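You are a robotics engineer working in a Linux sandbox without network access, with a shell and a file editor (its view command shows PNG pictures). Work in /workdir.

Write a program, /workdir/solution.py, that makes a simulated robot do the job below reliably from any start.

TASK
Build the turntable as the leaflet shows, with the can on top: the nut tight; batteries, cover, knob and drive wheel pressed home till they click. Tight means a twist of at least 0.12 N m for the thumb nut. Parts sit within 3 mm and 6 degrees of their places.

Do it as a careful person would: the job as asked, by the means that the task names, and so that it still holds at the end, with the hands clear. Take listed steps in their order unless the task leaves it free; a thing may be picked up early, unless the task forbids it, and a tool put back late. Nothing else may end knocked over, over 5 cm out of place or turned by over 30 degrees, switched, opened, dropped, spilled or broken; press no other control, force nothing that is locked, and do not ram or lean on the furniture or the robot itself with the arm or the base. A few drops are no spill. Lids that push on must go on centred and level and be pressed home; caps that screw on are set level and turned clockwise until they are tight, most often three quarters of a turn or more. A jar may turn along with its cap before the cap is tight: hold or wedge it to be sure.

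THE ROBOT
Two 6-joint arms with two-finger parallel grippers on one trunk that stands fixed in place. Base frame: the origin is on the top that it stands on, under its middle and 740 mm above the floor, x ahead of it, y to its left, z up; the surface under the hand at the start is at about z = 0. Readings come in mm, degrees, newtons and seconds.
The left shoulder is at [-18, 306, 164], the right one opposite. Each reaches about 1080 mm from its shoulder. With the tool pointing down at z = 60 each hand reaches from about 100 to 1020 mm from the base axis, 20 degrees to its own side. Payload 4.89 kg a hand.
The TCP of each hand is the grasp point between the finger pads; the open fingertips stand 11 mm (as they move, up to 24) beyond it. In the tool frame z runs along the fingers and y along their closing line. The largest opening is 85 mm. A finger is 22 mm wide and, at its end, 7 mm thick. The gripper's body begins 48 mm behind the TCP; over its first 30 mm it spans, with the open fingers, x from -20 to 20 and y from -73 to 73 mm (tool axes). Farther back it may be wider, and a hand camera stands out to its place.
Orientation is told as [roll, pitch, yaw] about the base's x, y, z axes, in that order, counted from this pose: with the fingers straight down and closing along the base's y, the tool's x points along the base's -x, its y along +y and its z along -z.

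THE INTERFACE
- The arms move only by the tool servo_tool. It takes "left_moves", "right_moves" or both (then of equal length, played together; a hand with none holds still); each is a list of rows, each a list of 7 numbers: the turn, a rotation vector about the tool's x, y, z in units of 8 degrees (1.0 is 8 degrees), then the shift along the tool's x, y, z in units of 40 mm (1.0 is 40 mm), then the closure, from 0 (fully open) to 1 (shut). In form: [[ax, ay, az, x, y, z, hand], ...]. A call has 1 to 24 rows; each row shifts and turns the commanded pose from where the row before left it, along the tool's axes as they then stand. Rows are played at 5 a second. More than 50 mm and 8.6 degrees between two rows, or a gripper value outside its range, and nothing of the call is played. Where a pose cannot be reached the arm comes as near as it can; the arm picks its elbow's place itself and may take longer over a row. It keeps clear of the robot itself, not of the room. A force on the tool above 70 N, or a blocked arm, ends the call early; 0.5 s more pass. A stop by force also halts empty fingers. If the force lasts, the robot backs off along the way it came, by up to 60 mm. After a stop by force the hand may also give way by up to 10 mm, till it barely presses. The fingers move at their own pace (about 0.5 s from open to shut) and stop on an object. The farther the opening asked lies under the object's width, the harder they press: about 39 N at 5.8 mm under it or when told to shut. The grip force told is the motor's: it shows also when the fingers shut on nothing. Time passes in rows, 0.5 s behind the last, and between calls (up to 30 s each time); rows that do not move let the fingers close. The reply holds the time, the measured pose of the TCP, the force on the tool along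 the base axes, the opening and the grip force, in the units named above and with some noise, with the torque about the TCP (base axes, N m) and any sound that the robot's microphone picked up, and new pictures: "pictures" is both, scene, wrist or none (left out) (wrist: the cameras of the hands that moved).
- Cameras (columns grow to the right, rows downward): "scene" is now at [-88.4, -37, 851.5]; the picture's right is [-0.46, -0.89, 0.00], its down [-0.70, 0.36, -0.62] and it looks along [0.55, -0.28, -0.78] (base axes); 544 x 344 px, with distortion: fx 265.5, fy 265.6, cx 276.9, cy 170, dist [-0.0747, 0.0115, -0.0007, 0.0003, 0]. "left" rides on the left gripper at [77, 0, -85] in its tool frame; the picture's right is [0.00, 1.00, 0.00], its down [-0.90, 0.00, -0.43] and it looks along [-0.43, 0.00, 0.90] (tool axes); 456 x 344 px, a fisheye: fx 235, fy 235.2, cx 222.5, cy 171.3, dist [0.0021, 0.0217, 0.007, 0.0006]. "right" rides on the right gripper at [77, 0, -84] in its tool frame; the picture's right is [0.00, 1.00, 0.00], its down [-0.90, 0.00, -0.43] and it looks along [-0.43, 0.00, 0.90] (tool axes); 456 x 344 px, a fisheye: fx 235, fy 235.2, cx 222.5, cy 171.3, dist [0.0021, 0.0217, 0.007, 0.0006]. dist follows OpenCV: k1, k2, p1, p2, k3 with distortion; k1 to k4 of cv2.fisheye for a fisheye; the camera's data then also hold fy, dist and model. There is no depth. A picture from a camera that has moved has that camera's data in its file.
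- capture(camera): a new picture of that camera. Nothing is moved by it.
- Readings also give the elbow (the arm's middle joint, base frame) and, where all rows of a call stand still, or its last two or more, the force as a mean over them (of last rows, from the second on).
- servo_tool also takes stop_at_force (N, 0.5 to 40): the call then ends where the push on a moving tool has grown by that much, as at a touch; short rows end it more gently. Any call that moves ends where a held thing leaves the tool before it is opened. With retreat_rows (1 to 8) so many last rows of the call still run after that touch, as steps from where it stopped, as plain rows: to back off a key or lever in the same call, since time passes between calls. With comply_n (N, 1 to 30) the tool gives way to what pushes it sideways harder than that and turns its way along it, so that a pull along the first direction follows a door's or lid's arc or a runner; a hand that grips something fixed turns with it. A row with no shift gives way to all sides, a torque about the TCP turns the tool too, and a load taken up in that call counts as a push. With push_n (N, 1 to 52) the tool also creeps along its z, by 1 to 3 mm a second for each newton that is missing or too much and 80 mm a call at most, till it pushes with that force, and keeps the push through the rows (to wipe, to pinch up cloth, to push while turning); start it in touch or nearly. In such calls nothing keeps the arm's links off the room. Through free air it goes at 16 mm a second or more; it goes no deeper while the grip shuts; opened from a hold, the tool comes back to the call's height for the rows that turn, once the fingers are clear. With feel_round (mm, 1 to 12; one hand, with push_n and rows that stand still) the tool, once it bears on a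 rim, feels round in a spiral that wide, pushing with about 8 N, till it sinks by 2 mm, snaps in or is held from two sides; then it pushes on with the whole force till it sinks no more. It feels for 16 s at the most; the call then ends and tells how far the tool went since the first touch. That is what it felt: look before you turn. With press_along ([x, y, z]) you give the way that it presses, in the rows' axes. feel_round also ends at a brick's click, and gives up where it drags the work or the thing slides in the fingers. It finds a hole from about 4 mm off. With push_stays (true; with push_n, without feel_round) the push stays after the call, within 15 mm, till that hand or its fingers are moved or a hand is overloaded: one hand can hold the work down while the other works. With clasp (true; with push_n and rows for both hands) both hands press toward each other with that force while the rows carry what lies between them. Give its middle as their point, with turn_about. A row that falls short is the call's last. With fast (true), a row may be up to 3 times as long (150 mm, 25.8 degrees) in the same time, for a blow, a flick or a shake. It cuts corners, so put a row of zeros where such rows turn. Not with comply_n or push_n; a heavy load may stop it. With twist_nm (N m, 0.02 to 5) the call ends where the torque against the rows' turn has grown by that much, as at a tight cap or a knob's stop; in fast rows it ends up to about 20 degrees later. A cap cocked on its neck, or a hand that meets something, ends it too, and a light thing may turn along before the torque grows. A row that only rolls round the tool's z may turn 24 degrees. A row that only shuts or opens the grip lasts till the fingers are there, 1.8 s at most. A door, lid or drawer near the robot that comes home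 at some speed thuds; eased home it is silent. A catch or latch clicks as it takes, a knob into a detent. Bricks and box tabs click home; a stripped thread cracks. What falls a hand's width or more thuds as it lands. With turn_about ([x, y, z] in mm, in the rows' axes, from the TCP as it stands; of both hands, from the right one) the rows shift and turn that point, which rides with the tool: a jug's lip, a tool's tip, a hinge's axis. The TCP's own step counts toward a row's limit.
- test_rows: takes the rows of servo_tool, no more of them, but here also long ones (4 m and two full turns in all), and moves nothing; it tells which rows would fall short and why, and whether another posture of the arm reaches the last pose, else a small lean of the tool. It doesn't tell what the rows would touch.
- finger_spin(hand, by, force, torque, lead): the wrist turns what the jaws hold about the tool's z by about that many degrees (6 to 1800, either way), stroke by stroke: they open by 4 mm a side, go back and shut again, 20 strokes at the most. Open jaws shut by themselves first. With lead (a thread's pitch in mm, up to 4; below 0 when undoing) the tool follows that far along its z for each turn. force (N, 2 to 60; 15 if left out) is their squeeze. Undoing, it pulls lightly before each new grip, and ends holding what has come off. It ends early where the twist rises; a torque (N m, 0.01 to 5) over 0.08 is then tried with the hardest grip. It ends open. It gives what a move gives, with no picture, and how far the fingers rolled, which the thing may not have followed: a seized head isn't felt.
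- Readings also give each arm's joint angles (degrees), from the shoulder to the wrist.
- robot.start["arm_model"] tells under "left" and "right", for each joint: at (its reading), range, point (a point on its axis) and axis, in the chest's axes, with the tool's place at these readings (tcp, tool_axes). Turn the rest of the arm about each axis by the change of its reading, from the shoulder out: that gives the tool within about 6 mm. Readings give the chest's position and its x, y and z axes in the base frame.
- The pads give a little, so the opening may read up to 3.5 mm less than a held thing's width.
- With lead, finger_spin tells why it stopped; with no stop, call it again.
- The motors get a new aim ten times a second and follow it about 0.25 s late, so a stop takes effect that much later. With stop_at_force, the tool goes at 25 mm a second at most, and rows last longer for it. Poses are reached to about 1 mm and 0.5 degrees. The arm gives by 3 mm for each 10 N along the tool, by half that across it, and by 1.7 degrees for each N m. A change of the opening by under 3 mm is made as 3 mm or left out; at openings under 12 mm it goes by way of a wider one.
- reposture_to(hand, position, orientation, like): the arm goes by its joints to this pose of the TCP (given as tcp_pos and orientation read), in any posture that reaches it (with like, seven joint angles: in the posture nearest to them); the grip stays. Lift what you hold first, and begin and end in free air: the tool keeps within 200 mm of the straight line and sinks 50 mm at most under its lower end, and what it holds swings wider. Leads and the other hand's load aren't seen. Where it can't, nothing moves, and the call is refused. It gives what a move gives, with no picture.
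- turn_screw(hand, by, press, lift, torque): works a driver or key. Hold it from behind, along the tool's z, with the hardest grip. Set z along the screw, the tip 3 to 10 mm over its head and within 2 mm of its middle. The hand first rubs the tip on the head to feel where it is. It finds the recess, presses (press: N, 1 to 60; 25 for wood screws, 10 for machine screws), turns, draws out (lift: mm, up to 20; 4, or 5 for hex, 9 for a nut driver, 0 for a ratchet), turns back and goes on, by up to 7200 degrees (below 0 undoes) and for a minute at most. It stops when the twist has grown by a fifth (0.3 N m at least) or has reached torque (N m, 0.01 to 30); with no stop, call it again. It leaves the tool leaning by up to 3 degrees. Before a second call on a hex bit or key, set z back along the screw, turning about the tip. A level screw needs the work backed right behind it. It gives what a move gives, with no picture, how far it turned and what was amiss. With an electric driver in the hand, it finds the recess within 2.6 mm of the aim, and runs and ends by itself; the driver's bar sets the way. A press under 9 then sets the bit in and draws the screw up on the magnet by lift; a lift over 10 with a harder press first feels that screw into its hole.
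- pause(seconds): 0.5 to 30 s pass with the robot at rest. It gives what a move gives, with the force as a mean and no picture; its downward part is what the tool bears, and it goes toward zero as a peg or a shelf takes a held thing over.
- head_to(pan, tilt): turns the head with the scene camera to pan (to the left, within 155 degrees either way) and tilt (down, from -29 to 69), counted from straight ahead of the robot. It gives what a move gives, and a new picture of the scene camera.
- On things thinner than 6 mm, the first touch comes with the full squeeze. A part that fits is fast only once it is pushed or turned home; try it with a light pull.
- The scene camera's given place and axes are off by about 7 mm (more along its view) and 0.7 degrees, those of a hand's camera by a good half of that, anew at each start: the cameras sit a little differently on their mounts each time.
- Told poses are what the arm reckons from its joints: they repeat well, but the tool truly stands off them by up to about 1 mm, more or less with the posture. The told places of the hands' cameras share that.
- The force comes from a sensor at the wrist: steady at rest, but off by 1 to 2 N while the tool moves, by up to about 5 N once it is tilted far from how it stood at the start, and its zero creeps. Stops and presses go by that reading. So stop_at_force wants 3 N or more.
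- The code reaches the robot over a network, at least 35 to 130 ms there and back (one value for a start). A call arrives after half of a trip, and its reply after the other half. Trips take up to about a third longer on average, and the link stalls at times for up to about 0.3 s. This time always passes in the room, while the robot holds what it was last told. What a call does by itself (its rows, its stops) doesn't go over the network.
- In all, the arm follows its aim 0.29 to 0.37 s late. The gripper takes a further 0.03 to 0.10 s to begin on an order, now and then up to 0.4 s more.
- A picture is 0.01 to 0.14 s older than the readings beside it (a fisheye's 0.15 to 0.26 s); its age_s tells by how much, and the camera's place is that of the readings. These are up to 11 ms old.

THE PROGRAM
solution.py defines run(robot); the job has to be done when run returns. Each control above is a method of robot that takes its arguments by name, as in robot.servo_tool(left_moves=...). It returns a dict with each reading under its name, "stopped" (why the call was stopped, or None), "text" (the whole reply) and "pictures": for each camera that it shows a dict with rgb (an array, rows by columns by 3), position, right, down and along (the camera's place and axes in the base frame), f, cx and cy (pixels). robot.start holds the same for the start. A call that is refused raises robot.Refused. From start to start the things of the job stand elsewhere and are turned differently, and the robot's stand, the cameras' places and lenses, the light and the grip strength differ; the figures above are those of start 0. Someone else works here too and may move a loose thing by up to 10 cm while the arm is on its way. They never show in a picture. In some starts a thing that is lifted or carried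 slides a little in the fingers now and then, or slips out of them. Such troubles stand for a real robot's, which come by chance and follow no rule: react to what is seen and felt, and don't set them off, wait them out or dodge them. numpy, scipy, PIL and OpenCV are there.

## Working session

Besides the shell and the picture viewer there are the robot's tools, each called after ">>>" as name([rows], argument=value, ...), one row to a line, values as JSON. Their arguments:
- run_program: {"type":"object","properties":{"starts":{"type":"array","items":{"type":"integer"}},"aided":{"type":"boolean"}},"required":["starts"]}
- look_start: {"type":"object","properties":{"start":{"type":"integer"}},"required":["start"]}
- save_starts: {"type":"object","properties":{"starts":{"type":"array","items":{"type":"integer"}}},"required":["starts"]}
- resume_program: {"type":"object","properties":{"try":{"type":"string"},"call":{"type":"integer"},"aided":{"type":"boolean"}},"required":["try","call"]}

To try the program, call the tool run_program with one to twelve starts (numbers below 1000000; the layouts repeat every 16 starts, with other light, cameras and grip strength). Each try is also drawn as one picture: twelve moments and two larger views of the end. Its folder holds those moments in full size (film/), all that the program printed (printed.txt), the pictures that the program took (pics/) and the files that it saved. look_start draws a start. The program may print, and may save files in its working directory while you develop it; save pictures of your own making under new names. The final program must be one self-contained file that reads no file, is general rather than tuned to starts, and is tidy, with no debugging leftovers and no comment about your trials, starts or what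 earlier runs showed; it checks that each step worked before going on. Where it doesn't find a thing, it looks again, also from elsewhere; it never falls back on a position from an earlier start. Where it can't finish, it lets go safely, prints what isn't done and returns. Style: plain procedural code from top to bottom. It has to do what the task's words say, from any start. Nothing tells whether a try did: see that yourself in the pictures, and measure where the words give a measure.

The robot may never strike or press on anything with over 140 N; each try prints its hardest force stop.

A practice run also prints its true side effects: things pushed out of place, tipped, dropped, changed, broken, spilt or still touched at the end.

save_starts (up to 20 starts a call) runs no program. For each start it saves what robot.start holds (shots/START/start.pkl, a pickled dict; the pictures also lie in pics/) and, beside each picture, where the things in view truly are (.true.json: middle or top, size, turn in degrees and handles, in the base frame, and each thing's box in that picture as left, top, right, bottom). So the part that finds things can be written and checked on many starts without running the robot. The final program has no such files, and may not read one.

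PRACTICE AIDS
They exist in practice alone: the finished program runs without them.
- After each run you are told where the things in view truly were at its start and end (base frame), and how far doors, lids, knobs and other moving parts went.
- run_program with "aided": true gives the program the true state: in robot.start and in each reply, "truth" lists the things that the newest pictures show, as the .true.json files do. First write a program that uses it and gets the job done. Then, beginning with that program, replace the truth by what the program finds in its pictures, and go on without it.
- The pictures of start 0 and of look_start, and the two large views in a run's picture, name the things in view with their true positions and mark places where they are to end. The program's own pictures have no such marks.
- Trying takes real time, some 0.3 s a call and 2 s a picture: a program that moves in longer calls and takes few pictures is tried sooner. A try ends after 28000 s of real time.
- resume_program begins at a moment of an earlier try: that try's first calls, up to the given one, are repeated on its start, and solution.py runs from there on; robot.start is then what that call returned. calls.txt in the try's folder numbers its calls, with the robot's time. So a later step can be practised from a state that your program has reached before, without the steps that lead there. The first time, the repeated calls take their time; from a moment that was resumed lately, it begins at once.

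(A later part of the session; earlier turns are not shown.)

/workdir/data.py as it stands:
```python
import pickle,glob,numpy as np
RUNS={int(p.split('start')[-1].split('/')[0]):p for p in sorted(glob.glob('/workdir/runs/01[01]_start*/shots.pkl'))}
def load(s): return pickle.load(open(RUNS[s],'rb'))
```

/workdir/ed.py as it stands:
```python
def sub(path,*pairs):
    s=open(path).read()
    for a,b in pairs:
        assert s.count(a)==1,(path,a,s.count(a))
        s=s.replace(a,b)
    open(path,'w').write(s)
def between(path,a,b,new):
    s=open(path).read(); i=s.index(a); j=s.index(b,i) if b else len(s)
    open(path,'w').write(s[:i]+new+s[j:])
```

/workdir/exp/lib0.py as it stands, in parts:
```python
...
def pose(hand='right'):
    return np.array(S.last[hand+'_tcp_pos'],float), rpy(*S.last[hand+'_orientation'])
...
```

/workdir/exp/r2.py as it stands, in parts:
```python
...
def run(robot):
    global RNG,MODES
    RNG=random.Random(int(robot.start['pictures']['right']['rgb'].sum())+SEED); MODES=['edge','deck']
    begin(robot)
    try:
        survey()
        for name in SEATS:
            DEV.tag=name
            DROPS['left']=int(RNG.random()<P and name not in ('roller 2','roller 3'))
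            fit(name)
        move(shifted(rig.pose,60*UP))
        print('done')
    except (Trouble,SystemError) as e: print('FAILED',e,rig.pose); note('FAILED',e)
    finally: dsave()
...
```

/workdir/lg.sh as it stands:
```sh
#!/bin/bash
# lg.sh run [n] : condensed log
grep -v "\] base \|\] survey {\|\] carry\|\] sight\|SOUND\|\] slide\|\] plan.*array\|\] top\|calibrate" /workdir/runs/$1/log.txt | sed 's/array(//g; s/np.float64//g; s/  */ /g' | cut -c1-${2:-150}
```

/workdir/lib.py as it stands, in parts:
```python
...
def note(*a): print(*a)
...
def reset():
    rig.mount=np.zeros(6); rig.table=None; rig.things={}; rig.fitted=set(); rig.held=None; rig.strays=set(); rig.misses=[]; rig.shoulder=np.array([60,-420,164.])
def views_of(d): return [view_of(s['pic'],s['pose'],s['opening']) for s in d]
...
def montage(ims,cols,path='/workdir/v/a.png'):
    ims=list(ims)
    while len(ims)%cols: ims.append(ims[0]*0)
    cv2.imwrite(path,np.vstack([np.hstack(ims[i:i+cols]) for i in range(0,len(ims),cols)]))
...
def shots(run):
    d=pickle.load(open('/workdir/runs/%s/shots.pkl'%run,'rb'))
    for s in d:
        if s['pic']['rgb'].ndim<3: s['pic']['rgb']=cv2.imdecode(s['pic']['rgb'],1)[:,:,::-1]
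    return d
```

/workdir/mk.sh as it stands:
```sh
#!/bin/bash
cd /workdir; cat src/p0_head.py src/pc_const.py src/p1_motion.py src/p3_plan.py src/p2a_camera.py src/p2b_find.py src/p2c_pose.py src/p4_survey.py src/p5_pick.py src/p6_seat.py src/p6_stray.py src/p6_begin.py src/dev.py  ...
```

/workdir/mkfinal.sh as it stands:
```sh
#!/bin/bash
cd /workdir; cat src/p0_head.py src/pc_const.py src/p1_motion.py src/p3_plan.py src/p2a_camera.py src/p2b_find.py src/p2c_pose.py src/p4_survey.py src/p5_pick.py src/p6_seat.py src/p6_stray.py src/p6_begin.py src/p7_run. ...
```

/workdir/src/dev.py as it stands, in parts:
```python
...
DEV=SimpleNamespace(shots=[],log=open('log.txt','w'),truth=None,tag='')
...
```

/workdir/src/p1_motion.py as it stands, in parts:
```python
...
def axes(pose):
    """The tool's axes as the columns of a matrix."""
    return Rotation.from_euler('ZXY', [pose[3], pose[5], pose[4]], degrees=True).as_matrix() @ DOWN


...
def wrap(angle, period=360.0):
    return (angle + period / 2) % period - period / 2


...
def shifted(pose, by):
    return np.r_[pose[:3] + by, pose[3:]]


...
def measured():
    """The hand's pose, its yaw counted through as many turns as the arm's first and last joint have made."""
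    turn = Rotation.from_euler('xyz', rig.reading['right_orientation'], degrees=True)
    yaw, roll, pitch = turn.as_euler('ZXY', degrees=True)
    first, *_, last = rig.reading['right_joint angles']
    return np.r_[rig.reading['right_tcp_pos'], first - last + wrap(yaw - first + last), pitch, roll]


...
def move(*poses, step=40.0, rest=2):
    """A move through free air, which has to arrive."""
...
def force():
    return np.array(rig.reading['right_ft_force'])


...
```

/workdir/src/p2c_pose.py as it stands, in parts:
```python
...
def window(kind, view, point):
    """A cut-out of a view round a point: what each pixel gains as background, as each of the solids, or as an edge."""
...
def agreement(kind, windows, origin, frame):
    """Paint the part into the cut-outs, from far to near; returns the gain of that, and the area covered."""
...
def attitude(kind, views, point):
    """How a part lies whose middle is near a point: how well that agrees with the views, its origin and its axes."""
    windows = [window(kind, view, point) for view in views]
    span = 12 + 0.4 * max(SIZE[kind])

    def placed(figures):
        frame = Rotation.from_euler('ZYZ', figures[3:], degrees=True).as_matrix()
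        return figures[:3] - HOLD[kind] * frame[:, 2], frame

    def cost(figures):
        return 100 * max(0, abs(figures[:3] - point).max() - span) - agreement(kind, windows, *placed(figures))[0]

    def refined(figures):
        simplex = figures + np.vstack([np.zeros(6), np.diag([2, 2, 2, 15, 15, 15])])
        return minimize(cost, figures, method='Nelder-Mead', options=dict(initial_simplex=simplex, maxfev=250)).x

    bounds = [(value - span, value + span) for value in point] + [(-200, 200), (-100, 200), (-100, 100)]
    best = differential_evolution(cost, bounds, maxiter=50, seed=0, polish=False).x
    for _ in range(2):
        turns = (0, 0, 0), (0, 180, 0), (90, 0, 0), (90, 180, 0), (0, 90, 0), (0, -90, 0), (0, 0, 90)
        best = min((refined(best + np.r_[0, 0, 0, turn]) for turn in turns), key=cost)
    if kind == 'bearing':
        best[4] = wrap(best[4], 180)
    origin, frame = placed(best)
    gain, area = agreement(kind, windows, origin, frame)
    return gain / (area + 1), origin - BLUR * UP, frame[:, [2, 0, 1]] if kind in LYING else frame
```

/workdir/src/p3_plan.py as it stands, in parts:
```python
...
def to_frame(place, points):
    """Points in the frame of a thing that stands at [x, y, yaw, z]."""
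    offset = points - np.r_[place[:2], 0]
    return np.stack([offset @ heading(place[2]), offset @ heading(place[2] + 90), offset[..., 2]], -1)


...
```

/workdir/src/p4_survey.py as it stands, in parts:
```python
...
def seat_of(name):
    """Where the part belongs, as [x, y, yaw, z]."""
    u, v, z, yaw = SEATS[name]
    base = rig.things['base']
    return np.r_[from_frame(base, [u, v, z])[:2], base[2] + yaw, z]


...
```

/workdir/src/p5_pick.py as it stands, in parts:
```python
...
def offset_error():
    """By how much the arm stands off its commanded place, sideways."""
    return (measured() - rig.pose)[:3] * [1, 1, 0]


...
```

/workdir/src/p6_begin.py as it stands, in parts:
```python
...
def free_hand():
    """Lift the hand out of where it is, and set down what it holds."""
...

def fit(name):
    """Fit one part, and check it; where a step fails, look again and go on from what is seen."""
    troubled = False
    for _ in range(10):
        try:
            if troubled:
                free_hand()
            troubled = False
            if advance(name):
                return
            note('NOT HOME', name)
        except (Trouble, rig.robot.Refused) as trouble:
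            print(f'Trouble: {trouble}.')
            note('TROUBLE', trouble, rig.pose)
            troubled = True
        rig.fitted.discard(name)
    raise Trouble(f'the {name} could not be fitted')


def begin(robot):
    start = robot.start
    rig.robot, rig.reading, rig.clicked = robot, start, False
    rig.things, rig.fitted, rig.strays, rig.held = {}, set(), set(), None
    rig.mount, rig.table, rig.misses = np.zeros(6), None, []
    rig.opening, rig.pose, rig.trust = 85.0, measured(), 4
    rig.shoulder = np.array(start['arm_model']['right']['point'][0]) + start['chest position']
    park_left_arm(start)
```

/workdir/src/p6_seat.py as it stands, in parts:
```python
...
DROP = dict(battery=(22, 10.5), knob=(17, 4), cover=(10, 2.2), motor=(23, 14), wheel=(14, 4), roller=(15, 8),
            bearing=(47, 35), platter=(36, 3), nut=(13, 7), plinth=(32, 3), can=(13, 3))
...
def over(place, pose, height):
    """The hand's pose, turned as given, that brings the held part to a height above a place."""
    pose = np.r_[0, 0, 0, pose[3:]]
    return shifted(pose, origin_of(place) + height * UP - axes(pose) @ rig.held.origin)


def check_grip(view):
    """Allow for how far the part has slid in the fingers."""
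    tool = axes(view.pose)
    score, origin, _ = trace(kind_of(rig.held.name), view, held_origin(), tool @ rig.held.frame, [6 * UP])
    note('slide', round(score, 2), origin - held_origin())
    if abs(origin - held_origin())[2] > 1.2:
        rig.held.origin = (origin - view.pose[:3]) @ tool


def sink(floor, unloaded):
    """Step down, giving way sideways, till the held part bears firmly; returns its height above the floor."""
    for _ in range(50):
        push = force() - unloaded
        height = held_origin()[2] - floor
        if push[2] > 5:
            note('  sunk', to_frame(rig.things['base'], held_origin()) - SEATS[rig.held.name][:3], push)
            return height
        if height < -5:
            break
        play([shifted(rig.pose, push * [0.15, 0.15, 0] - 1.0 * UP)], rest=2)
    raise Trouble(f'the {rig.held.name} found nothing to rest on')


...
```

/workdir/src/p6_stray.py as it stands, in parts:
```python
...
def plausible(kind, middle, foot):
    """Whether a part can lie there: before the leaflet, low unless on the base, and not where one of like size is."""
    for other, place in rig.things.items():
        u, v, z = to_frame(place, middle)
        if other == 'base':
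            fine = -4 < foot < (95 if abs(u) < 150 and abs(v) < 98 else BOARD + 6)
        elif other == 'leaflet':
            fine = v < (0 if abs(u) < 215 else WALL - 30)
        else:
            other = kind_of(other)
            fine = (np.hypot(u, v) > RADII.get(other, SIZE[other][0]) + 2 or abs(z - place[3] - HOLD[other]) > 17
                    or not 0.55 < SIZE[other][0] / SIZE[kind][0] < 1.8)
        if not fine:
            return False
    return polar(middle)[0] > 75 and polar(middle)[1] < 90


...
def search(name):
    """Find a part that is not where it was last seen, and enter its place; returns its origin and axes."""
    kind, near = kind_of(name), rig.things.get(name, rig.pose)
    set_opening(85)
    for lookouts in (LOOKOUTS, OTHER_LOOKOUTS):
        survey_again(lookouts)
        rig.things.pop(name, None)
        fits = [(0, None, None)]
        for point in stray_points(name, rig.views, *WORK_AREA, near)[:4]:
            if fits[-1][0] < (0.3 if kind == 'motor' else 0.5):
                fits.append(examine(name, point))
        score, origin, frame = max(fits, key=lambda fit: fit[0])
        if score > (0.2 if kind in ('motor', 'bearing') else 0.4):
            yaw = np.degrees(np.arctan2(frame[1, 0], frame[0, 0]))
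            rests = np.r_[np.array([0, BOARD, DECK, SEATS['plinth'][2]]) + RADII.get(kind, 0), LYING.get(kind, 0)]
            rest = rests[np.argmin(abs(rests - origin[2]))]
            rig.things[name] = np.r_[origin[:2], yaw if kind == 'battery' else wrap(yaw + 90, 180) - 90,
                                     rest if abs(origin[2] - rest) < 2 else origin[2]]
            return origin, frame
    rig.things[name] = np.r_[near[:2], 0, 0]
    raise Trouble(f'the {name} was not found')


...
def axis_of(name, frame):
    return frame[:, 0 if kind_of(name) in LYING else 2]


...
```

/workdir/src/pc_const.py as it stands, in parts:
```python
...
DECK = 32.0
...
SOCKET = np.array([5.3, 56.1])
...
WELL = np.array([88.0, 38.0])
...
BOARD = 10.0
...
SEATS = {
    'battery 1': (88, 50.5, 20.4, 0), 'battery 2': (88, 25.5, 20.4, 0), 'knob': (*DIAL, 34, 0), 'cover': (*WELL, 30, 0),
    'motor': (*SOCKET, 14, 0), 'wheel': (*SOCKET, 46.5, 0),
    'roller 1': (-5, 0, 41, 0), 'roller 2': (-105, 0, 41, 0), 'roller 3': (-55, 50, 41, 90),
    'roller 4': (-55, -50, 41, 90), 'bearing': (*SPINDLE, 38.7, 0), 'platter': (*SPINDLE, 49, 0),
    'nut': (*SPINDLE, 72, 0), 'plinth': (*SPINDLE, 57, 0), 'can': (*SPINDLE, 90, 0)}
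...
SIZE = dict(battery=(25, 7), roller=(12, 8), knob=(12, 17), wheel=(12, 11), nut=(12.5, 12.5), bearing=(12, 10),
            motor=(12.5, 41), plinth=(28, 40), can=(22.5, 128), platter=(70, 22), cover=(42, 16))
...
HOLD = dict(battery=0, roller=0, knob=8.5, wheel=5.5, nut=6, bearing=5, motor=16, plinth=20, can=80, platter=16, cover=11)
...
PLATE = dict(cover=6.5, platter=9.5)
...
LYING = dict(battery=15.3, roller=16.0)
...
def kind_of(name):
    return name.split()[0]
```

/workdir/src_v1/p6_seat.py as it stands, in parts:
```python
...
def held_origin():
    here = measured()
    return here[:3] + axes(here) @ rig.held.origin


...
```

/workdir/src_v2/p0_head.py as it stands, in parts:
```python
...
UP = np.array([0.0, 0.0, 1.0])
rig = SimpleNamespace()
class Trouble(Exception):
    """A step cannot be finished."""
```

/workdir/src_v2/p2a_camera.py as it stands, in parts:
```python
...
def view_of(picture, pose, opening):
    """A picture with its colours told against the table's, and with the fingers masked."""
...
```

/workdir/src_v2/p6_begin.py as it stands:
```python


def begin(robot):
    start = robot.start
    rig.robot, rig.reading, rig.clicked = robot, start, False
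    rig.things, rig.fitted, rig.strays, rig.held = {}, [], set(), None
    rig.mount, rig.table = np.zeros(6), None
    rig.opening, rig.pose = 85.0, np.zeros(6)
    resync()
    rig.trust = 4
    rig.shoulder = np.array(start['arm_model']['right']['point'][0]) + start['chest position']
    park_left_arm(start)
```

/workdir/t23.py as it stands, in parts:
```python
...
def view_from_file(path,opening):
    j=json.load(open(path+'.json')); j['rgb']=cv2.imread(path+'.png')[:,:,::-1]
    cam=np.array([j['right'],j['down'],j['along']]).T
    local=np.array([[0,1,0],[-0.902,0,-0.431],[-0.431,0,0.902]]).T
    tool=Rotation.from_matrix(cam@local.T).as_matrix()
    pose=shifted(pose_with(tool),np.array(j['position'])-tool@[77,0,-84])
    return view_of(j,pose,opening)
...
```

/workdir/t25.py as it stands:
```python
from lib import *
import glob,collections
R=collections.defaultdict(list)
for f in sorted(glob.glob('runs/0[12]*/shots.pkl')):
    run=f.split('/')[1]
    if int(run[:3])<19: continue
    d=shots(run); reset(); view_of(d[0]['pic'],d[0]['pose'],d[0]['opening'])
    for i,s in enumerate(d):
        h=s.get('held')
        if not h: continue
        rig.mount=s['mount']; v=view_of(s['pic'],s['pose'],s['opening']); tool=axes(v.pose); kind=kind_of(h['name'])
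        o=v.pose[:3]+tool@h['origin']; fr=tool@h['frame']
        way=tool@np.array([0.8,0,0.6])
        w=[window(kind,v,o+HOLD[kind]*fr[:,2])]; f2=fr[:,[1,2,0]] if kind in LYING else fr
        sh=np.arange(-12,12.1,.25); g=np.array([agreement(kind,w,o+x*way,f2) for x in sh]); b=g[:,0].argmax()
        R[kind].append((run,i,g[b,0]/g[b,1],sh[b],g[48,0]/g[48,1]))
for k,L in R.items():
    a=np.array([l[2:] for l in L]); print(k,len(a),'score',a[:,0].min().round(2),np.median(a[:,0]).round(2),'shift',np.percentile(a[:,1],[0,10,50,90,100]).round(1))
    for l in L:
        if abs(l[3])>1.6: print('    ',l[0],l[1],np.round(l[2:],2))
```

```bash
cd /workdir && python - <<'EOF'
from ed import *
between('src/p6_seat.py','def check_grip(view):','def sink(','''def check_grip(view):
    """Make sure that the held part shows where the fingers took it."""
    kind, tool = kind_of(rig.held.name), axes(view.pose)
    origin, frame = held_origin(), tool @ rig.held.frame
    windows = [window(kind, view, origin + HOLD[kind] * frame[:, 2])]
    frame = frame[:, [1, 2, 0]] if kind in LYING else frame
    slide = max(np.arange(-12, 12.1, 0.25), key=lambda by: agreement(kind, windows, origin + by * view.axes[:, 1], frame)[0])
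    note('slide', slide)
    if abs(slide) > 3.3:
        raise Trouble(f'the {rig.held.name} has slid in the fingers')


''')
sub('src/p2c_pose.py',("""        frame = Rotation.from_euler('ZYZ', figures[3:], degrees=True).as_matrix()
""","""        tilt = wrap(figures[4], 180 if kind in ('bearing', *PLATE) else 360)
        frame = Rotation.from_euler('ZYZ', [figures[3], tilt, figures[5]], degrees=True).as_matrix()
"""),("""    if kind == 'bearing':
        best[4] = wrap(best[4], 180)
""",""))
s=open('t25.py').read().replace("way=tool@np.array([0.8,0,0.6])","way=v.axes[:,1]").replace(">1.6",">2.6"); open('t25.py','w').write(s)
EOF
python t25.py; cat > t26.py <<'EOF'
from lib import *
import sys
# t26.py run first_index name x y z
run,i,name=sys.argv[1],int(sys.argv[2]),sys.argv[3]
d=shots(run); reset(); view_of(d[0]['pic'],d[0]['pose'],d[0]['opening']); rig.mount=d[i]['mount']
V=views_of(d[i:i+4]); q,o,f=attitude(kind_of(name),V,np.array(sys.argv[4:7],float)); print(q,o,axis_of(name,f))
EOF
python t26.py 028_start18 107 platter 446 -224 16; python - <<'EOF'
from t23 import *
for n in ['025_start16/pics/654','025_start17/pics/675']:
    reset(); v=view_from_file('runs/%s_right'%n,45); o=v.pose[:3]-95*UP; fr=np.eye(3); w=[window('can',v,o+80*UP)]
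    sh=np.arange(-12,12.1,.25); g=np.array([agreement('can',w,o+x*v.axes[:,1],fr) for x in sh]); b=g[:,0].argmax(); print(sh[b],g[b,0]/g[b,1])
EOF
```

```text
battery 25 score 0.34 0.36 shift [-1.5 -1.  -0.5 -0.1  0.2]
knob 12 score 0.4 0.47 shift [-1.  -0.5 -0.1  0.9  1. ]
cover 11 score 0.18 0.31 shift [0.5 1.  1.5 2.5 2.5]
motor 16 score 0.38 0.52 shift [-0.8 -0.2  0.4  1.2  1.2]
wheel 11 score 0.51 0.6 shift [-0.5 -0.2  0.2  0.5  0.5]
roller 45 score 0.44 0.49 shift [-2.  -0.5  0.2  0.8  6.2]
     028_start17 65 [0.49 6.25 0.23]
bearing 11 score 0.29 0.43 shift [-4.  -4.  -0.2  0.2  0.5]
     024_start12 80 [ 0.29 -4.    0.24]
     024_start12 91 [ 0.3  -4.    0.23]
platter 7 score 0.36 0.44 shift [-2.8 -2.6 -1.8 -1.2 -1.2]
     019_start0 57 [ 0.44 -2.75  0.42]
nut 7 score 0.5 0.5 shift [0.  0.2 0.5 0.5 0.5]
plinth 7 score 0.51 0.55 shift [-0.5 -0.4  0.5  0.8  0.8]
can 7 score 0.28 0.33 shift [-1.  -1.   0.   1.2  1.8]
0.63881266 [ 446.18 -222.26    3.03] [-0.02  0.03  1.  ]
-2.0 0.32734558961101784
11.75 -0.01624769009418369
```

```bash
cd /workdir && python - <<'EOF'
from ed import *
sub('src/p6_seat.py',('''    """Make sure that the held part shows where the fingers took it."""''','''    """Make sure that the held part shows where the fingers took it; after a fresh grip, touch alone decides."""'''),
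("""    if abs(slide) > 3.3:
""","""    if abs(slide) > 3.3 and rig.held.name not in rig.slid:
        rig.slid.add(rig.held.name)
"""))
sub('src/p6_begin.py',("rig.things, rig.fitted, rig.strays, rig.held = {}, set(), set(), None","rig.things, rig.fitted, rig.strays, rig.slid, rig.held = {}, set(), set(), set(), None"))
sub('src/p6_stray.py',("abs(origin[2] - rest) < 2 else","abs(origin[2] - rest) < 1.8 + SIZE[kind][0] / 30 else"),
("""            fine = -4 < foot < (95 if abs(u) < 150 and abs(v) < 98 else BOARD + 6)
""","""            hollow = max(abs([u, v] - WELL) - [27, 31]) < 0 or np.hypot(*([u, v] - SOCKET)) < 13
            aside = max(abs(u) - 140, abs(v) - 88)
            fine = -4 < foot < (95 if aside < 10 else BOARD + 6) and (aside > -2 or z > DECK + 2 or hollow)
"""))
s=open('exp/r2.py').read()
s=s.replace("            fit(name)\n","""            DEV.lost=0
            try: fit(name)
            except (Trouble,SystemError) as e:
                print('GAVE UP',name,e); note('GAVE UP',name,e)
                if name in ('motor','platter','plinth','can'): raise
                free_hand(); rig.things.pop(name,None); SKIP.append(name)
""").replace("MODES=['edge','deck']","MODES=['edge','any','any']; SKIP=[]")
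open('exp/r2.py','w').write(s)
EOF
./mk.sh exp/r2.py
```

```text
(no output)
```

>>> run_program(starts=[20,21])

```text
start 20: the program ran to its end; ended at 2213 s after 1286 calls; force stops 2, the hardest at 87 N; side effects: none; picture: runs/029_start20/film.png
truly, at the start (base frame, mm): turntable base middle [326.0, -529.0, 40.0], turned -105.0 degrees; motor middle [77.0, -654.0, 21.0], turned -178.0 degrees; roller middle [214.0, -149.0, 16.0], turned -59.0 degrees; roller middle [236.0, -187.0, 16.0], turned -59.0 degrees; roller middle [259.0, -225.0, 16.0], turned -59.0 degrees; roller middle [282.0, -262.0, 16.0], turned -59.0 degrees; ball bearing middle [122.0, -847.0, 5.0], turned 175.0 degrees; platter middle [456.0, -249.0, 11.0], turned 169.0 degrees; plinth middle [359.0, -745.0, 20.0], turned 137.0 degrees; display can middle [388.0, -838.0, 64.0], turned -76.0 degrees; battery middle [170.0, -201.0, 15.0], turned -59.0 degrees; battery middle [216.0, -277.0, 15.0], turned -59.0 degrees; battery cover middle [269.0, -887.0, 8.0], turned -78.0 degrees; speed knob middle [113.0, -729.0, 9.0], turned -180.0 degrees; drive wheel middle [289.0, -730.0, 6.0], turned -176.0 degrees; thumb nut middle [192.0, -736.0, 6.0], turned -175.0 degrees
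truly, at the end (base frame, mm): turntable base middle [325.0, -529.0, 40.0], turned -105.0 degrees; roller middle [388.0, -488.0, 41.0], turned 165.0 degrees; roller middle [352.0, -428.0, 41.0], turned -105.0 degrees; roller middle [326.0, -524.0, 41.0], turned 75.0 degrees; roller middle [290.0, -463.0, 41.0], turned -15.0 degrees; platter middle [339.0, -476.0, 60.0], turned 124.0 degrees; plinth middle [339.0, -476.0, 77.0], turned -29.0 degrees; display can middle [339.0, -476.0, 154.0], turned -54.0 degrees; battery middle [351.0, -627.0, 21.0], turned -105.0 degrees; battery middle [327.0, -620.0, 21.0], turned -105.0 degrees; battery cover middle [339.0, -623.0, 38.0], turned -105.0 degrees; speed knob middle [256.0, -601.0, 43.0], turned 84.0 degrees; drive wheel middle [378.0, -548.0, 52.0], turned 155.0 degrees; trivet leaflet middle [608.0, 244.0, 133.0], turned -94.0 degrees; trivet base middle [321.0, 280.0, 9.0], turned -94.0 degrees; turntable leaflet middle [578.0, -635.0, 133.0], turned -90.0 degrees
Trouble: the battery 2 was dropped on purpose.
Trouble: the knob was dropped on purpose.
Trouble: the cover was dropped on purpose.
Trouble: the motor was dropped on purpose.
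Trouble: the roller 1 was dropped on purpose.
Trouble: the roller 4 was dropped on purpose.
Trouble: the bearing was dropped on purpose.
Trouble: the platter was dropped on purpose.
Trouble: the nut was dropped on purpose.
Trouble: the plinth was dropped on purpose.
Trouble: the can was dropped on purpose.
done

start 21: the program ran to its end; ended at 1866 s after 1077 calls; force stops 6, the hardest at 87 N; side effects: none; picture: runs/029_start21/film.png
truly, at the start (base frame, mm): turntable base middle [298.0, -490.0, 40.0], turned -101.0 degrees; motor middle [145.0, -630.0, 21.0], turned -149.0 degrees; roller middle [308.0, -160.0, 16.0], turned -112.0 degrees; roller middle [291.0, -201.0, 16.0], turned -112.0 degrees; roller middle [275.0, -242.0, 16.0], turned -112.0 degrees; roller middle [258.0, -283.0, 16.0], turned -112.0 degrees; ball bearing middle [315.0, -689.0, 5.0], turned -151.0 degrees; platter middle [463.0, -211.0, 11.0], turned -148.0 degrees; plinth middle [389.0, -720.0, 20.0], turned 154.0 degrees; display can middle [519.0, -812.0, 64.0], turned -101.0 degrees; battery middle [240.0, -157.0, 15.0], turned -112.0 degrees; battery middle [207.0, -238.0, 15.0], turned -112.0 degrees; battery cover middle [319.0, -848.0, 8.0], turned -113.0 degrees; speed knob middle [292.0, -757.0, 9.0], turned 176.0 degrees; drive wheel middle [200.0, -756.0, 6.0], turned 163.0 degrees; thumb nut middle [215.0, -694.0, 6.0], turned 154.0 degrees
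truly, at the end (base frame, mm): turntable base middle [295.0, -489.0, 40.0], turned -101.0 degrees; roller middle [315.0, -386.0, 41.0], turned 79.0 degrees; roller middle [296.0, -484.0, 41.0], turned 79.0 degrees; roller middle [256.0, -426.0, 41.0], turned 169.0 degrees; roller middle [355.0, -444.0, 41.0], turned 169.0 degrees; ball bearing middle [305.0, -435.0, 44.0], turned -116.0 degrees; platter middle [305.0, -435.0, 60.0], turned 136.0 degrees; plinth middle [305.0, -434.0, 77.0], turned 158.0 degrees; display can middle [305.0, -434.0, 154.0], turned 94.0 degrees; battery middle [327.0, -585.0, 21.0], turned -101.0 degrees; battery middle [303.0, -580.0, 21.0], turned -101.0 degrees; battery cover middle [315.0, -582.0, 38.0], turned -101.0 degrees; speed knob middle [231.0, -566.0, 43.0], turned 124.0 degrees; drive wheel middle [349.0, -505.0, 52.0], turned -145.0 degrees; trivet leaflet middle [585.0, 304.0, 133.0], turned -89.0 degrees; trivet base middle [297.0, 316.0, 9.0], turned -89.0 degrees
Trouble: the knob was dropped on purpose.
Trouble: the cover was dropped on purpose.
Trouble: the motor was dropped on purpose.
Trouble: the wheel was dropped on purpose.
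Trouble: the roller 1 was dropped on purpose.
Trouble: the platter was dropped on purpose.
Trouble: the nut was dropped on purpose.
Trouble: the can was dropped on purpose.
done
```

```bash
cd /workdir; for r in 029_start20 029_start21; do echo == $r; grep -B2 -A2 "STOPPED" runs/$r/log.txt | sed 's/  */ /g' | cut -c1-230; done | grep -v "rolled\|twist" | head -60; for r in 029_start20 029_start21; do echo == $r; ./lg.sh $r 110 | grep "FORCED\|examine\|set right\|NOT HOME\|  grip"; done
```

```text
== 029_start20
[71] grip knob 23.6 38.6 [-0.5 -1.2 0.5 0.1 -0.2 0.1] [-0.3 0.2 -0.4]
[71] carry 13 [26.2 28.1 29.4 30.2 30.4 30.4 30.4 30.1 29.1 27.6 25.5 31.8 31.8] 77.67044262633004
[71] STOPPED stopped in row 3 (right hand): the force on the tool passed its limit at 74 N (the readings are from after the stop); the commanded pose is now the measured one
[71] STOPPED stopped in row 1 (right hand): the force on the tool passed its limit at 87 N (the readings are from after the stop); the commanded pose is now the measured one
[71] sunk [217.8 -20.1 -23.8] [-0.8 5.7 13.2]
[71] NOT HOME knob
--
[230] top nut 0.3 0
== 029_start21
[70] slide 0.75
[70] base 1.0 [ 3.1 2.7 -1.5]
[70] STOPPED stopped in row 3 (right hand): the force on the tool passed its limit at 87 N (the readings are from after the stop); the commanded pose is now the measured one
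[70] STOPPED stopped in row 3 (right hand): the force on the tool passed its limit at 70 N (the readings are from after the stop); the commanded pose is now the measured one
[70] STOPPED stopped in row 3 (right hand): the force on the tool passed its limit at 75 N (the readings are from after the stop); the commanded pose is now the measured one
[70] STOPPED stopped in row 3 (right hand): the force on the tool passed its limit at 70 N (the readings are from after the stop); the commanded pose is now the measured one
[70] STOPPED stopped in row 3 (right hand): the force on the tool passed its limit at 70 N (the readings are from after the stop); the commanded pose is now the measured one
[70] STOPPED stopped in row 3 (right hand): the force on the tool passed its limit at 70 N (the readings are from after the stop); the commanded pose is now the measured one
[70] sunk [-0.5 -3.5 0.8] [-2.3 1.3 5.7]
[70] top motor 0.1 0
--
[162] top nut -0.3 0
== 029_start20
[17] FORCED DROP battery 2 any [ 254.2 -348.7 49.4] 28
[27] examine battery 2 [ 252. -348. 7.] 0.7 [ 252.6 -348.8 7.4] [ 32. -95. 2.]
[27] examine battery 2 [ 282. -378. 64.] 0.03 [ 295.5 -390.7 83.9] [ 4. -1. 100.]
[31] FORCED DROP knob edge [ 220.1 -653.8 41.7] 7
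[41] examine knob [ 202. -700. 8.5] 0.64 [ 200.8 -707.7 12. ] [-12. 99. -3.]
[41] set right knob 91 0 42
[41] set right knob 91 90 592
[41] NOT HOME knob
[51] examine knob [ 246. -778. 8.5] 0.65 [ 246.2 -787.2 12.3] [-19. 98. -6.]
[51] set right knob 93 0 40
[51] set right knob 93 90 588
[51] NOT HOME knob
[61] examine knob [ 176. -802. 8.5] 0.65 [ 173.7 -810.6 11.9] [14. 99. -0.]
[61] set right knob 90 0 54
[61] set right knob 90 90 604
[61] NOT HOME knob
[71] examine knob [ 250. -784. 8.5] 0.64 [ 241.8 -785.3 11.6] [100. 5. 0.]
[71] set right knob 90 0 52
[71] NOT HOME knob
[81] examine knob [ 178. -810. 8.5] 0.67 [ 177.7 -810.3 -0.4] [ 4. 1. 100.]
[85] FORCED DROP cover edge [ 307.2 -681.1 49.2] 10
[95] examine cover [ 306. -696. 21.] 0.66 [ 307.6 -694.9 15.4] [-16. -55. 82.]
[95] set right cover 35 0 152
[95] NOT HOME cover
[105] examine cover [ 262. -824. 11.] 0.61 [ 262. -823.3 0.2] [ -1. 1. 100.]
[109] FORCED DROP motor any [ 157. -666.2 19.2] 38
[119] examine motor [ 160. -666. 16.] 0.36 [ 159. -666.8 1.1] [ 1. 2. 100.]
[127] FORCED DROP roller 1 any [ 260.4 -224.4 41.5] 138
[137] examine roller 1 [ 264. -196. 18.] 0.82 [ 263.4 -195.3 16.4] [ 70. -72. 3.]
[149] FORCED DROP roller 4 edge [ 308.6 -374.2 48.6] 6
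[159] examine roller 4 [ 332. -350. 8.] 0.88 [ 330. -351.9 8.4] [ 61. -79. 1.]
[159] examine roller 4 [ 298. -374. 65.] 0.06 [ 295.3 -375.4 68. ] [-54. 84. -6.]
[171] examine bearing [ 124. -846. 12.] 0.68 [ 121.3 -847.4 -0.7] [ 0. -1. 100.]
[171] FORCED DROP bearing any [ 184.9 -785. 21.2] 142
[181] examine bearing [ 188. -784. 12.] 0.66 [ 185.1 -785.6 -0.4] [ -2. 1. 100.]
[185] FORCED DROP platter any [ 406.2 -333.2 43.9] 72
[195] examine platter [ 406. -328. 16.] 0.59 [ 407.4 -331.8 1.2] [ -0. 1. 100.]
[199] FORCED DROP nut edge [ 272. -665.1 51.9] 4
[209] examine nut [ 262. -702. 6.] 0.81 [ 261.8 -702.3 12.1] [ 4. -0. -100.]
[209] examine nut [ 288. -668. 63.] 0.06 [ 283.9 -656.9 67.9] [ 81. -59. -3.]
[209] set right nut 178 90 442
[209] NOT HOME nut
[219] examine nut [ 200. -740. 6.] 0.68 [ 193.1 -739.8 12.4] [100. -1. 5.]
[219] set right nut 87 0 44
[219] NOT HOME nut
[229] examine nut [ 272. -754. 6.] 0.71 [ 270.3 -753.5 0.9] [ -5. -3. 100.]
[233] FORCED DROP plinth any [ 368.6 -551.7 81.1] -40
[243] examine plinth [ 442. -546. 20.] 0.55 [ 440.6 -545.1 0.9] [ 1. 4. 100.]
[243] examine plinth [ 432. -506. 77.] 0.31 [ 440.3 -547.1 33.2] [-0. 66. 75.]
[247] FORCED DROP can any [ 393.5 -831.5 19.8] 133
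[257] examine can [ 390. -836. 22.5] 0.56 [ 393.7 -830.8 -1.3] [ -0. 0. 100.]
== 029_start21
[21] FORCED DROP knob any [ 249.1 -595.2 54.1] -27
[31] examine knob [ 250. -594. 40.5] 0.73 [ 249.2 -595.1 31.5] [ -1. 3. 100.]
[31] examine knob [ 224. -584. 65.5] 0.36 [ 245. -586.8 41.8] [-26. -84. 48.]
[35] FORCED DROP cover any [ 316.5 -766.1 50.2] 127
[45] examine cover [ 314. -764. 11.] 0.66 [ 316.2 -765.7 1.1] [ 0. -1. 100.]
[49] FORCED DROP motor edge [ 199.6 -622.2 41.3] 7
[59] examine motor [ 192. -640. 12.5] 0.5 [ 194.7 -624.9 12.1] [-27. -96. 4.]
[59] examine motor [ 210. -622. 56.5] 0.28 [ 217. -613.1 21.3] [19. 85. 50.]
[59] set right motor 88 0 78
[59] NOT HOME motor
[69] examine motor [ 294. -770. 16.] 0.4 [ 295.1 -768.8 1. ] [ -3. -1. 100.]
[73] FORCED DROP wheel any [ 203.9 -753.2 19.9] 135
[83] examine wheel [ 204. -754. 5.5] 0.71 [ 203.8 -753.1 0.3] [ 1. 2. 100.]
[87] FORCED DROP roller 1 any [ 334.7 -454. 93.2] -56
[97] examine roller 1 [ 332. -418. 41.] 0.91 [ 332. -418.2 40.6] [ -9. 100. -2.]
[117] FORCED DROP platter any [ 314.3 -417.2 90.9] -65
[127] examine platter [ 366. -280. 16.] 0.66 [ 365.1 -280.3 1.8] [ -2. 3. 100.]
[131] FORCED DROP nut any [ 236.7 -630.9 44.2] 10
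[141] examine nut [ 232. -650. 6.] 0.82 [ 231.9 -649.2 12.3] [ 0. -0. -100.]
[141] examine nut [ 202. -624. 63.] 0.05 [ 186.8 -622.6 75.6] [77. 62. 15.]
[141] set right nut 180 90 456
[141] NOT HOME nut
[151] examine nut [ 288. -718. 6.] 0.76 [ 282.5 -721.7 12.2] [83. 55. 4.]
[151] set right nut 88 0 42
[151] NOT HOME nut
[161] examine nut [ 284. -794. 6.] 0.74 [ 284.6 -793. 0.7] [ 1. -2. 100.]
[169] FORCED DROP can any [ 376.8 -519.5 77.8] -2
[179] examine can [ 450. -484. 22.5] 0.72 [ 391.8 -494.2 26.9] [96. 26. -5.]
[179] examine can [ 374. -496. 112.5] 0.49 [ 484.9 -471.7 23.8] [-93. -19. 31.]
[179] set right can 93 0 84
[179] set right can 93 90 336
[179] NOT HOME can
[189] examine can [ 286. -760. 22.5] 0.65 [ 252.7 -703.6 22.6] [ 43. -90. -0.]
[189] set right can 90 0 98
[189] NOT HOME can
[199] examine can [ 158. -840. 22.5] 0.58 [ 157.1 -832.5 -1.5] [ 0. 0. 100.]
```

```bash
cd /workdir && grep "^\[41\]\|^\[71\]" runs/029_start20/log.txt | sed 's/  */ /g' | cut -c1-200; grep "^\[69\]\|^\[70\]\|^\[71\]" runs/029_start21/log.txt | grep -v STOPPED | sed 's/  */ /g' | cut -c1-220; grep -h -A3 "grip motor" runs/028*/log.txt | grep -v carry | head -5;  grep -h -B1 "top motor" runs/02[1348]*/log.txt | grep sunk; python - <<'EOF'
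from lib import *
d=shots('029_start21')
ims=[cv2.resize(np.ascontiguousarray(d[i]['pic']['rgb'][100:280,130:325,::-1]),(390,360),interpolation=cv2.INTER_CUBIC) for i in (68,69,70)]
montage(ims,3)
EOF
```

```text
[41] examine knob [ 202. -700. 8.5] 0.64 [ 200.8 -707.7 12. ] [-12. 99. -3.]
[41] set right knob 91 0 42
[41] set right knob 91 90 592
[41] grip 3.0 [ 199.8 -699.3 24.4 -83.2 0. 0. ] [ 245.5 -780. 24.6 -83.2 1.5 0. ] [-8.5 0. 12.4] 24
[41] grip knob 24.0 38.7 [ 0.1 -0.5 1.1 -0. 0.1 0. ] [-0.1 -0.3 0.1]
[41] carry 8 [34.9 34.9 34.9 34.9 34.9 34.8 32.3 32.3] 67.64857912219506
[41] sunk [181.2 38. -22.1] [-0.3 0.7 5.9]
[41] NOT HOME knob
[71] examine knob [ 250. -784. 8.5] 0.64 [ 241.8 -785.3 11.6] [100. 5. 0.]
[71] set right knob 90 0 52
[71] grip 22.2 [ 262.7 -784.2 27.1 2.9 30. 0. ] [ 167.2 -803.4 35.8 -17.1 -60. 0. ] [10.4 0. 23.9] 24
[71] grip knob 23.6 38.6 [-0.5 -1.2 0.5 0.1 -0.2 0.1] [-0.3 0.2 -0.4]
[71] carry 13 [26.2 28.1 29.4 30.2 30.4 30.4 30.4 30.1 29.1 27.6 25.5 31.8 31.8] 77.67044262633004
[71] STOPPED stopped in row 3 (right hand): the force on the tool passed its limit at 74 N (the readings are from after the stop); the commanded pose is now the measured one
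[71] STOPPED stopped in row 1 (right hand): the force on the tool passed its limit at 87 N (the readings are from after the stop); the commanded pose is now the measured one
[71] sunk [217.8 -20.1 -23.8] [-0.8 5.7 13.2]
[71] NOT HOME knob
[69] examine motor [ 294. -770. 16.] 0.4 [ 295.1 -768.8 1. ] [ -3. -1. 100.]
[69] plan motor (array([ 295.1, -768.8, 42.6, -72.4, 0. , 0. ]), array([ 351.6, -506.3, 56.6, -40.9, 0. , 0. ]))
[69] grip motor 24.7 21.7 [ 0. -0.9 -1.1 0.2 0.1 0. ] [-0.1 0.7 0.6]
[69] carry 31 [21. 20. 20. 20. 20. 20. 20. 20. 20. 42. 49.] 87.54643248066739
[70] slide 0.75
[70] base 1.0 [ 3.1 2.7 -1.5]
[70] sunk [-0.5 -3.5 0.8] [-2.3 1.3 5.7]
[70] top motor 0.1 0
[70] pressed motor 0.1 [-1.4 3.4 14.8] False
[71] base 1.0 [-31.5 1.5 -0.7]
[71] in seat motor [0.92] [0.2 0. ] 0.0
[71] plan wheel (array([ 200. , -758. , 26.1, -90. , 0. , 0. ]), array([ 348.7, -506.1, 72.6, -41.2, 0. , 0. ]))
[29] grip motor 24.8 34.3 [ 0.2 -0.3 -0.1 -0.3  0.  -0.1] [0.2 0.  0.2]
[29] STOPPED stopped in row 3 (right hand): the held thing left the tool; the commanded pose is now the measured one
[29] TROUBLE the motor slipped out [ 328.7 -675.5   62.1  -60.3    0.1   -0.1]
[30] base 1.0 [ 0.6 -3.3 -0.3]
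--
[30]   sunk [0.5 0.2 2.2] [-0.7  0.7  6.3]
[30]   sunk [ 0.3  0.1 -0. ] [-0.6  0.8  6.7]
[41]   sunk [-0.2  0.1 -0.2] [-1.4  1.   6.1]
[40]   sunk [ 0.1  1.  -0.3] [-1.3  0.7  7.9]
[37]   sunk [-0.2  0.6  0. ] [ 1.8 -1.3  6.6]
[46]   sunk [-0.3  0.4  0.1] [-1.1  0.9  5.3]
[40]   sunk [0.9 0.6 0.4] [-0.3  0.1  7.2]
[30]   sunk [0.4 0.1 0. ] [ 0.3 -1.9  5.1]
[30]   sunk [ 0.2 -0.   0.4] [0.6 1.4 6.5]
[43]   sunk [ 0.2 -0.7  1.4] [-1.   0.6  6. ]
```

View /workdir/v/a.png

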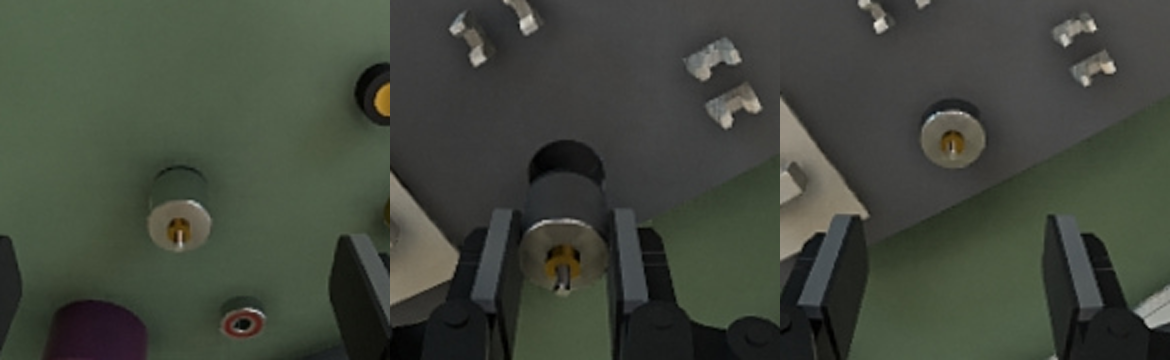

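```bash
cd /workdir && grep capture runs/029_start21/calls.txt | sed -n '70p;71p'; n=$(grep capture runs/029_start21/calls.txt | sed -n '70p' | cut -d' ' -f1); sed -n "$n,+34p" runs/029_start21/calls.txt | awk '{printf "%s:%s ", $1,$2}'; cat > mkres.py <<'EOF'
# mkres.py run shot_index body.py -> exp/res.py : restores the rig's state as at that shot
from lib import *
import sys
s=shots(sys.argv[1])[int(sys.argv[2])]
L=lambda a:'np.array(%r)'%np.asarray(a).tolist()
h=s['held']
out='''
def restore(robot):
    start=robot.start
    rig.robot, rig.reading, rig.clicked = robot, start, False
    rig.things={%s}
    rig.fitted, rig.strays, rig.slid = set(%r), set(), set()
    rig.mount, rig.table, rig.misses = %s, None, []
    rig.held=%s
    rig.opening, rig.pose, rig.trust = rig.held.width-7 if rig.held else start['right_opening'], measured(), 2
    rig.shoulder=np.array([60,-420,164.])
'''%(','.join('%r:%s'%(k,L(v)) for k,v in s['things'].items()),s['fitted'],L(s['mount']),
  'SimpleNamespace(name=%r,width=%r,origin=%s,frame=%s)'%(h['name'],h['width'],L(h['origin']),L(h['frame'])) if h else 'None')
open('exp/res.py','w').write(out+open(sys.argv[3]).read())
EOF
cat > exp/b1.py <<'EOF'
_play=play
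def play(*a,**k):
    r=_play(*a,**k)
    if rig.held: note('step',to_frame(rig.things['base'], held_origin()) - SEATS[rig.held.name][:3],force(),rig.reading['right_torque'],rig.reading['right_opening'],str(r)[-130:-80])
    return r
def run(robot):
    restore(robot)
    name='motor'; free,rest=DROP[name]; seat=seat_of(name); pose=np.array([351.6,-506.3,56.6,-41.05,0,0])
    try:
      for k in range(3):
        move(over(seat, pose, free), step=10)
        unloaded = force()
        goal = shifted(over(seat, pose, min(rest, 11) + 1), - offset_error())
        play([np.r_[goal[:2], rig.pose[2] - 1, goal[3:]], goal], step=1.8, rest=2, stop_at_force=5)
        sink(seat[3], unloaded)
    except Trouble as e: print(e)
EOF
python mkres.py 029_start21 69 exp/b1.py; ./mk.sh exp/res.py
```

```text
353 552.1 s capture
393 604.6 s capture
353:552.1 354:553.7 355:556.0 356:557.3 357:558.6 358:559.9 359:561.2 360:562.5 361:563.9 362:565.2 363:566.5 364:567.8 365:569.1 366:570.5 367:571.8 368:573.1 369:574.4 370:575.7 371:577.0 372:578.3 373:579.4 374:580.8 375:582.1 376:583.4 377:584.4 378:585.7 379:586.8 380:588.1 381:589.3 382:590.2 383:591.5 384:593.4 385:594.7 386:594.8 387:596.1 
```

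```bash
cd /workdir && python - <<'EOF'
from ed import *
sub('exp/b1.py',("      for k in range(3):\n","      play([],rest=2); sink(seat[3],np.zeros(3))\n      for k in range(2):\n"))
EOF
python mkres.py 029_start21 69 exp/b1.py; ./mk.sh exp/res.py
```

```text
(no output)
```

>>> resume_program(try="029_start21", call=369)

```text
start 21: the program ran to its end; ended at 605 s after 23 calls; force stops 6, the hardest at 86 N; side effects: turntable motor is still touched; picture: runs/030_start21/film.png
truly, at the start (base frame, mm): turntable base middle [298.0, -490.0, 40.0], turned -101.0 degrees; motor middle [145.0, -630.0, 21.0], turned -149.0 degrees; roller middle [308.0, -160.0, 16.0], turned -112.0 degrees; roller middle [291.0, -201.0, 16.0], turned -112.0 degrees; roller middle [275.0, -242.0, 16.0], turned -112.0 degrees; roller middle [258.0, -283.0, 16.0], turned -112.0 degrees; ball bearing middle [315.0, -689.0, 5.0], turned -151.0 degrees; platter middle [463.0, -211.0, 11.0], turned -148.0 degrees; plinth middle [389.0, -720.0, 20.0], turned 154.0 degrees; display can middle [519.0, -812.0, 64.0], turned -101.0 degrees; battery middle [240.0, -157.0, 15.0], turned -112.0 degrees; battery middle [207.0, -238.0, 15.0], turned -112.0 degrees; battery cover middle [319.0, -848.0, 8.0], turned -113.0 degrees; speed knob middle [292.0, -757.0, 9.0], turned 176.0 degrees; drive wheel middle [200.0, -756.0, 6.0], turned 163.0 degrees; thumb nut middle [215.0, -694.0, 6.0], turned 154.0 degrees
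truly, at the end (base frame, mm): turntable base middle [295.0, -489.0, 40.0], turned -101.0 degrees; motor middle [353.0, -507.0, 53.0], turned 19.0 degrees; roller middle [308.0, -160.0, 16.0], turned -112.0 degrees; roller middle [291.0, -201.0, 16.0], turned -112.0 degrees; roller middle [275.0, -242.0, 16.0], turned -112.0 degrees; roller middle [258.0, -283.0, 16.0], turned -112.0 degrees; ball bearing middle [315.0, -689.0, 5.0], turned -151.0 degrees; platter middle [463.0, -211.0, 11.0], turned -148.0 degrees; plinth middle [389.0, -720.0, 20.0], turned 154.0 degrees; display can middle [519.0, -812.0, 64.0], turned -101.0 degrees; battery middle [328.0, -586.0, 21.0], turned -101.0 degrees; battery middle [303.0, -581.0, 21.0], turned -102.0 degrees; battery cover middle [315.0, -583.0, 38.0], turned -102.0 degrees; speed knob middle [231.0, -566.0, 43.0], turned 124.0 degrees; drive wheel middle [200.0, -756.0, 6.0], turned 163.0 degrees; thumb nut middle [215.0, -694.0, 6.0], turned 154.0 degrees
```

```bash
cd /workdir && sed 's/  */ /g' runs/030_start21/log.txt | grep -v STOPPED | cut -c1-140 | head -60
```

```text
[0] step [-0.2 0. 1.9] [ 1.1 -0.8 3.4] [-0.05, -0.1, 0.02] 24.7 
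[0] step [-0. 0.4 1.1] [-0.3 0.1 3.4] [-0.02, -0.04, 0.02] 24.7 
[0] step [-0.4 -0.6 1.7] [-1.7 0.6 3.4] [0.02, -0.07, 0.02] 24.7 the force on the tool passed its limit at 86 N (t
[0] step [-0.3 -0.5 0.8] [-3.2 1.7 3.3] [-0.1, -0.15, 0.02] 24.7 
[0] step [-0.3 -0.9 0.8] [-1.1 0.4 1.5] [-0.05, 0.03, 0.04] 24.7 the force on the tool passed its limit at 70 N (t
[0] step [-0.3 -0.9 0.8] [-1.1 0.8 3.4] [-0.05, 0.0, 0.04] 24.7 
[0] step [-0.4 -1.4 0.7] [-0.6 -0.7 0.8] [0.04, 0.08, 0.03] 24.7 the force on the tool passed its limit at 70 N (t
[0] step [-0.4 -1.4 0.7] [-1.2 0. 3.3] [0.05, -0.01, 0.03] 24.7 
[0] step [-0.7 -2.2 1.2] [-1.1 0.5 1.3] [-0.07, 0.08, 0.02] 24.7 the force on the tool passed its limit at 70 N (t
[0] step [-0.7 -2.2 1.1] [-1.4 0.8 3. ] [-0.08, 0.0, 0.02] 24.7 
[0] step [-0.7 -2.6 0.9] [-2. 0.9 1.5] [0.0, 0.15, 0.01] 24.5 the force on the tool passed its limit at 70 N (t
[0] step [-0.6 -2.6 0.9] [-1.1 0.6 3.4] [0.02, 0.09, 0.01] 24.5 
[0] step [-0.5 -2.9 0.9] [-0.7 -0.1 -0.3] [-0.02, 0.04, 0.03] 24.5 the force on the tool passed its limit at 70 N (t
[0] step [-0.5 -2.9 0.9] [-1.2 0.3 2.7] [0.02, -0.01, 0.03] 24.5 
[0] step [-0.4 -2.9 0.8] [-1.8 1.1 5.5] [-0.03, -0.01, 0.04] 24.5 
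[0] sunk [-0.4 -2.9 0.8] [-1.8 1.1 5.5]
[0] step [-0.7 0.1 22.5] [-0.5 -0.6 -0.8] [0.07, -0.07, 0.0] 24.5 
[0] step [ 0.7 -0.1 19.1] [-0.4 0. 0. ] [-0.04, -0.1, 0.03] 24.5 the force on the tool changed by as much as was as
[0] step [ 0.6 -0.2 19.1] [-0.9 0.6 3.1] [-0.02, -0.03, 0.04] 24.5 
[0] step [ 0.6 -0.1 19.1] [-1.7 1.1 5.5] [-0.02, -0.06, 0.04] 24.5 
[0] sunk [ 0.6 -0.1 19.1] [-1.2 1.7 6.3]
[0] step [ 0.5 -0.2 23. ] [-0.1 0.3 -0.7] [-0.04, -0.03, 0.01] 24.5 
[0] step [ 0.3 0.6 19. ] [ 0. -0.1 -0.5] [-0.05, -0.03, 0.03] 24.5 the force on the tool changed by as much as was as
[0] step [ 0.3 0.6 19. ] [-1. 0.8 2.6] [-0.06, -0.06, 0.03] 24.5 
[0] step [ 0.1 0.3 18.8] [ 0.1 -0.1 4.5] [-0.01, -0.09, 0.03] 24.5 
[0] sunk [ 0.1 0.3 18.8] [ 0.2 -0.4 5.2]
```

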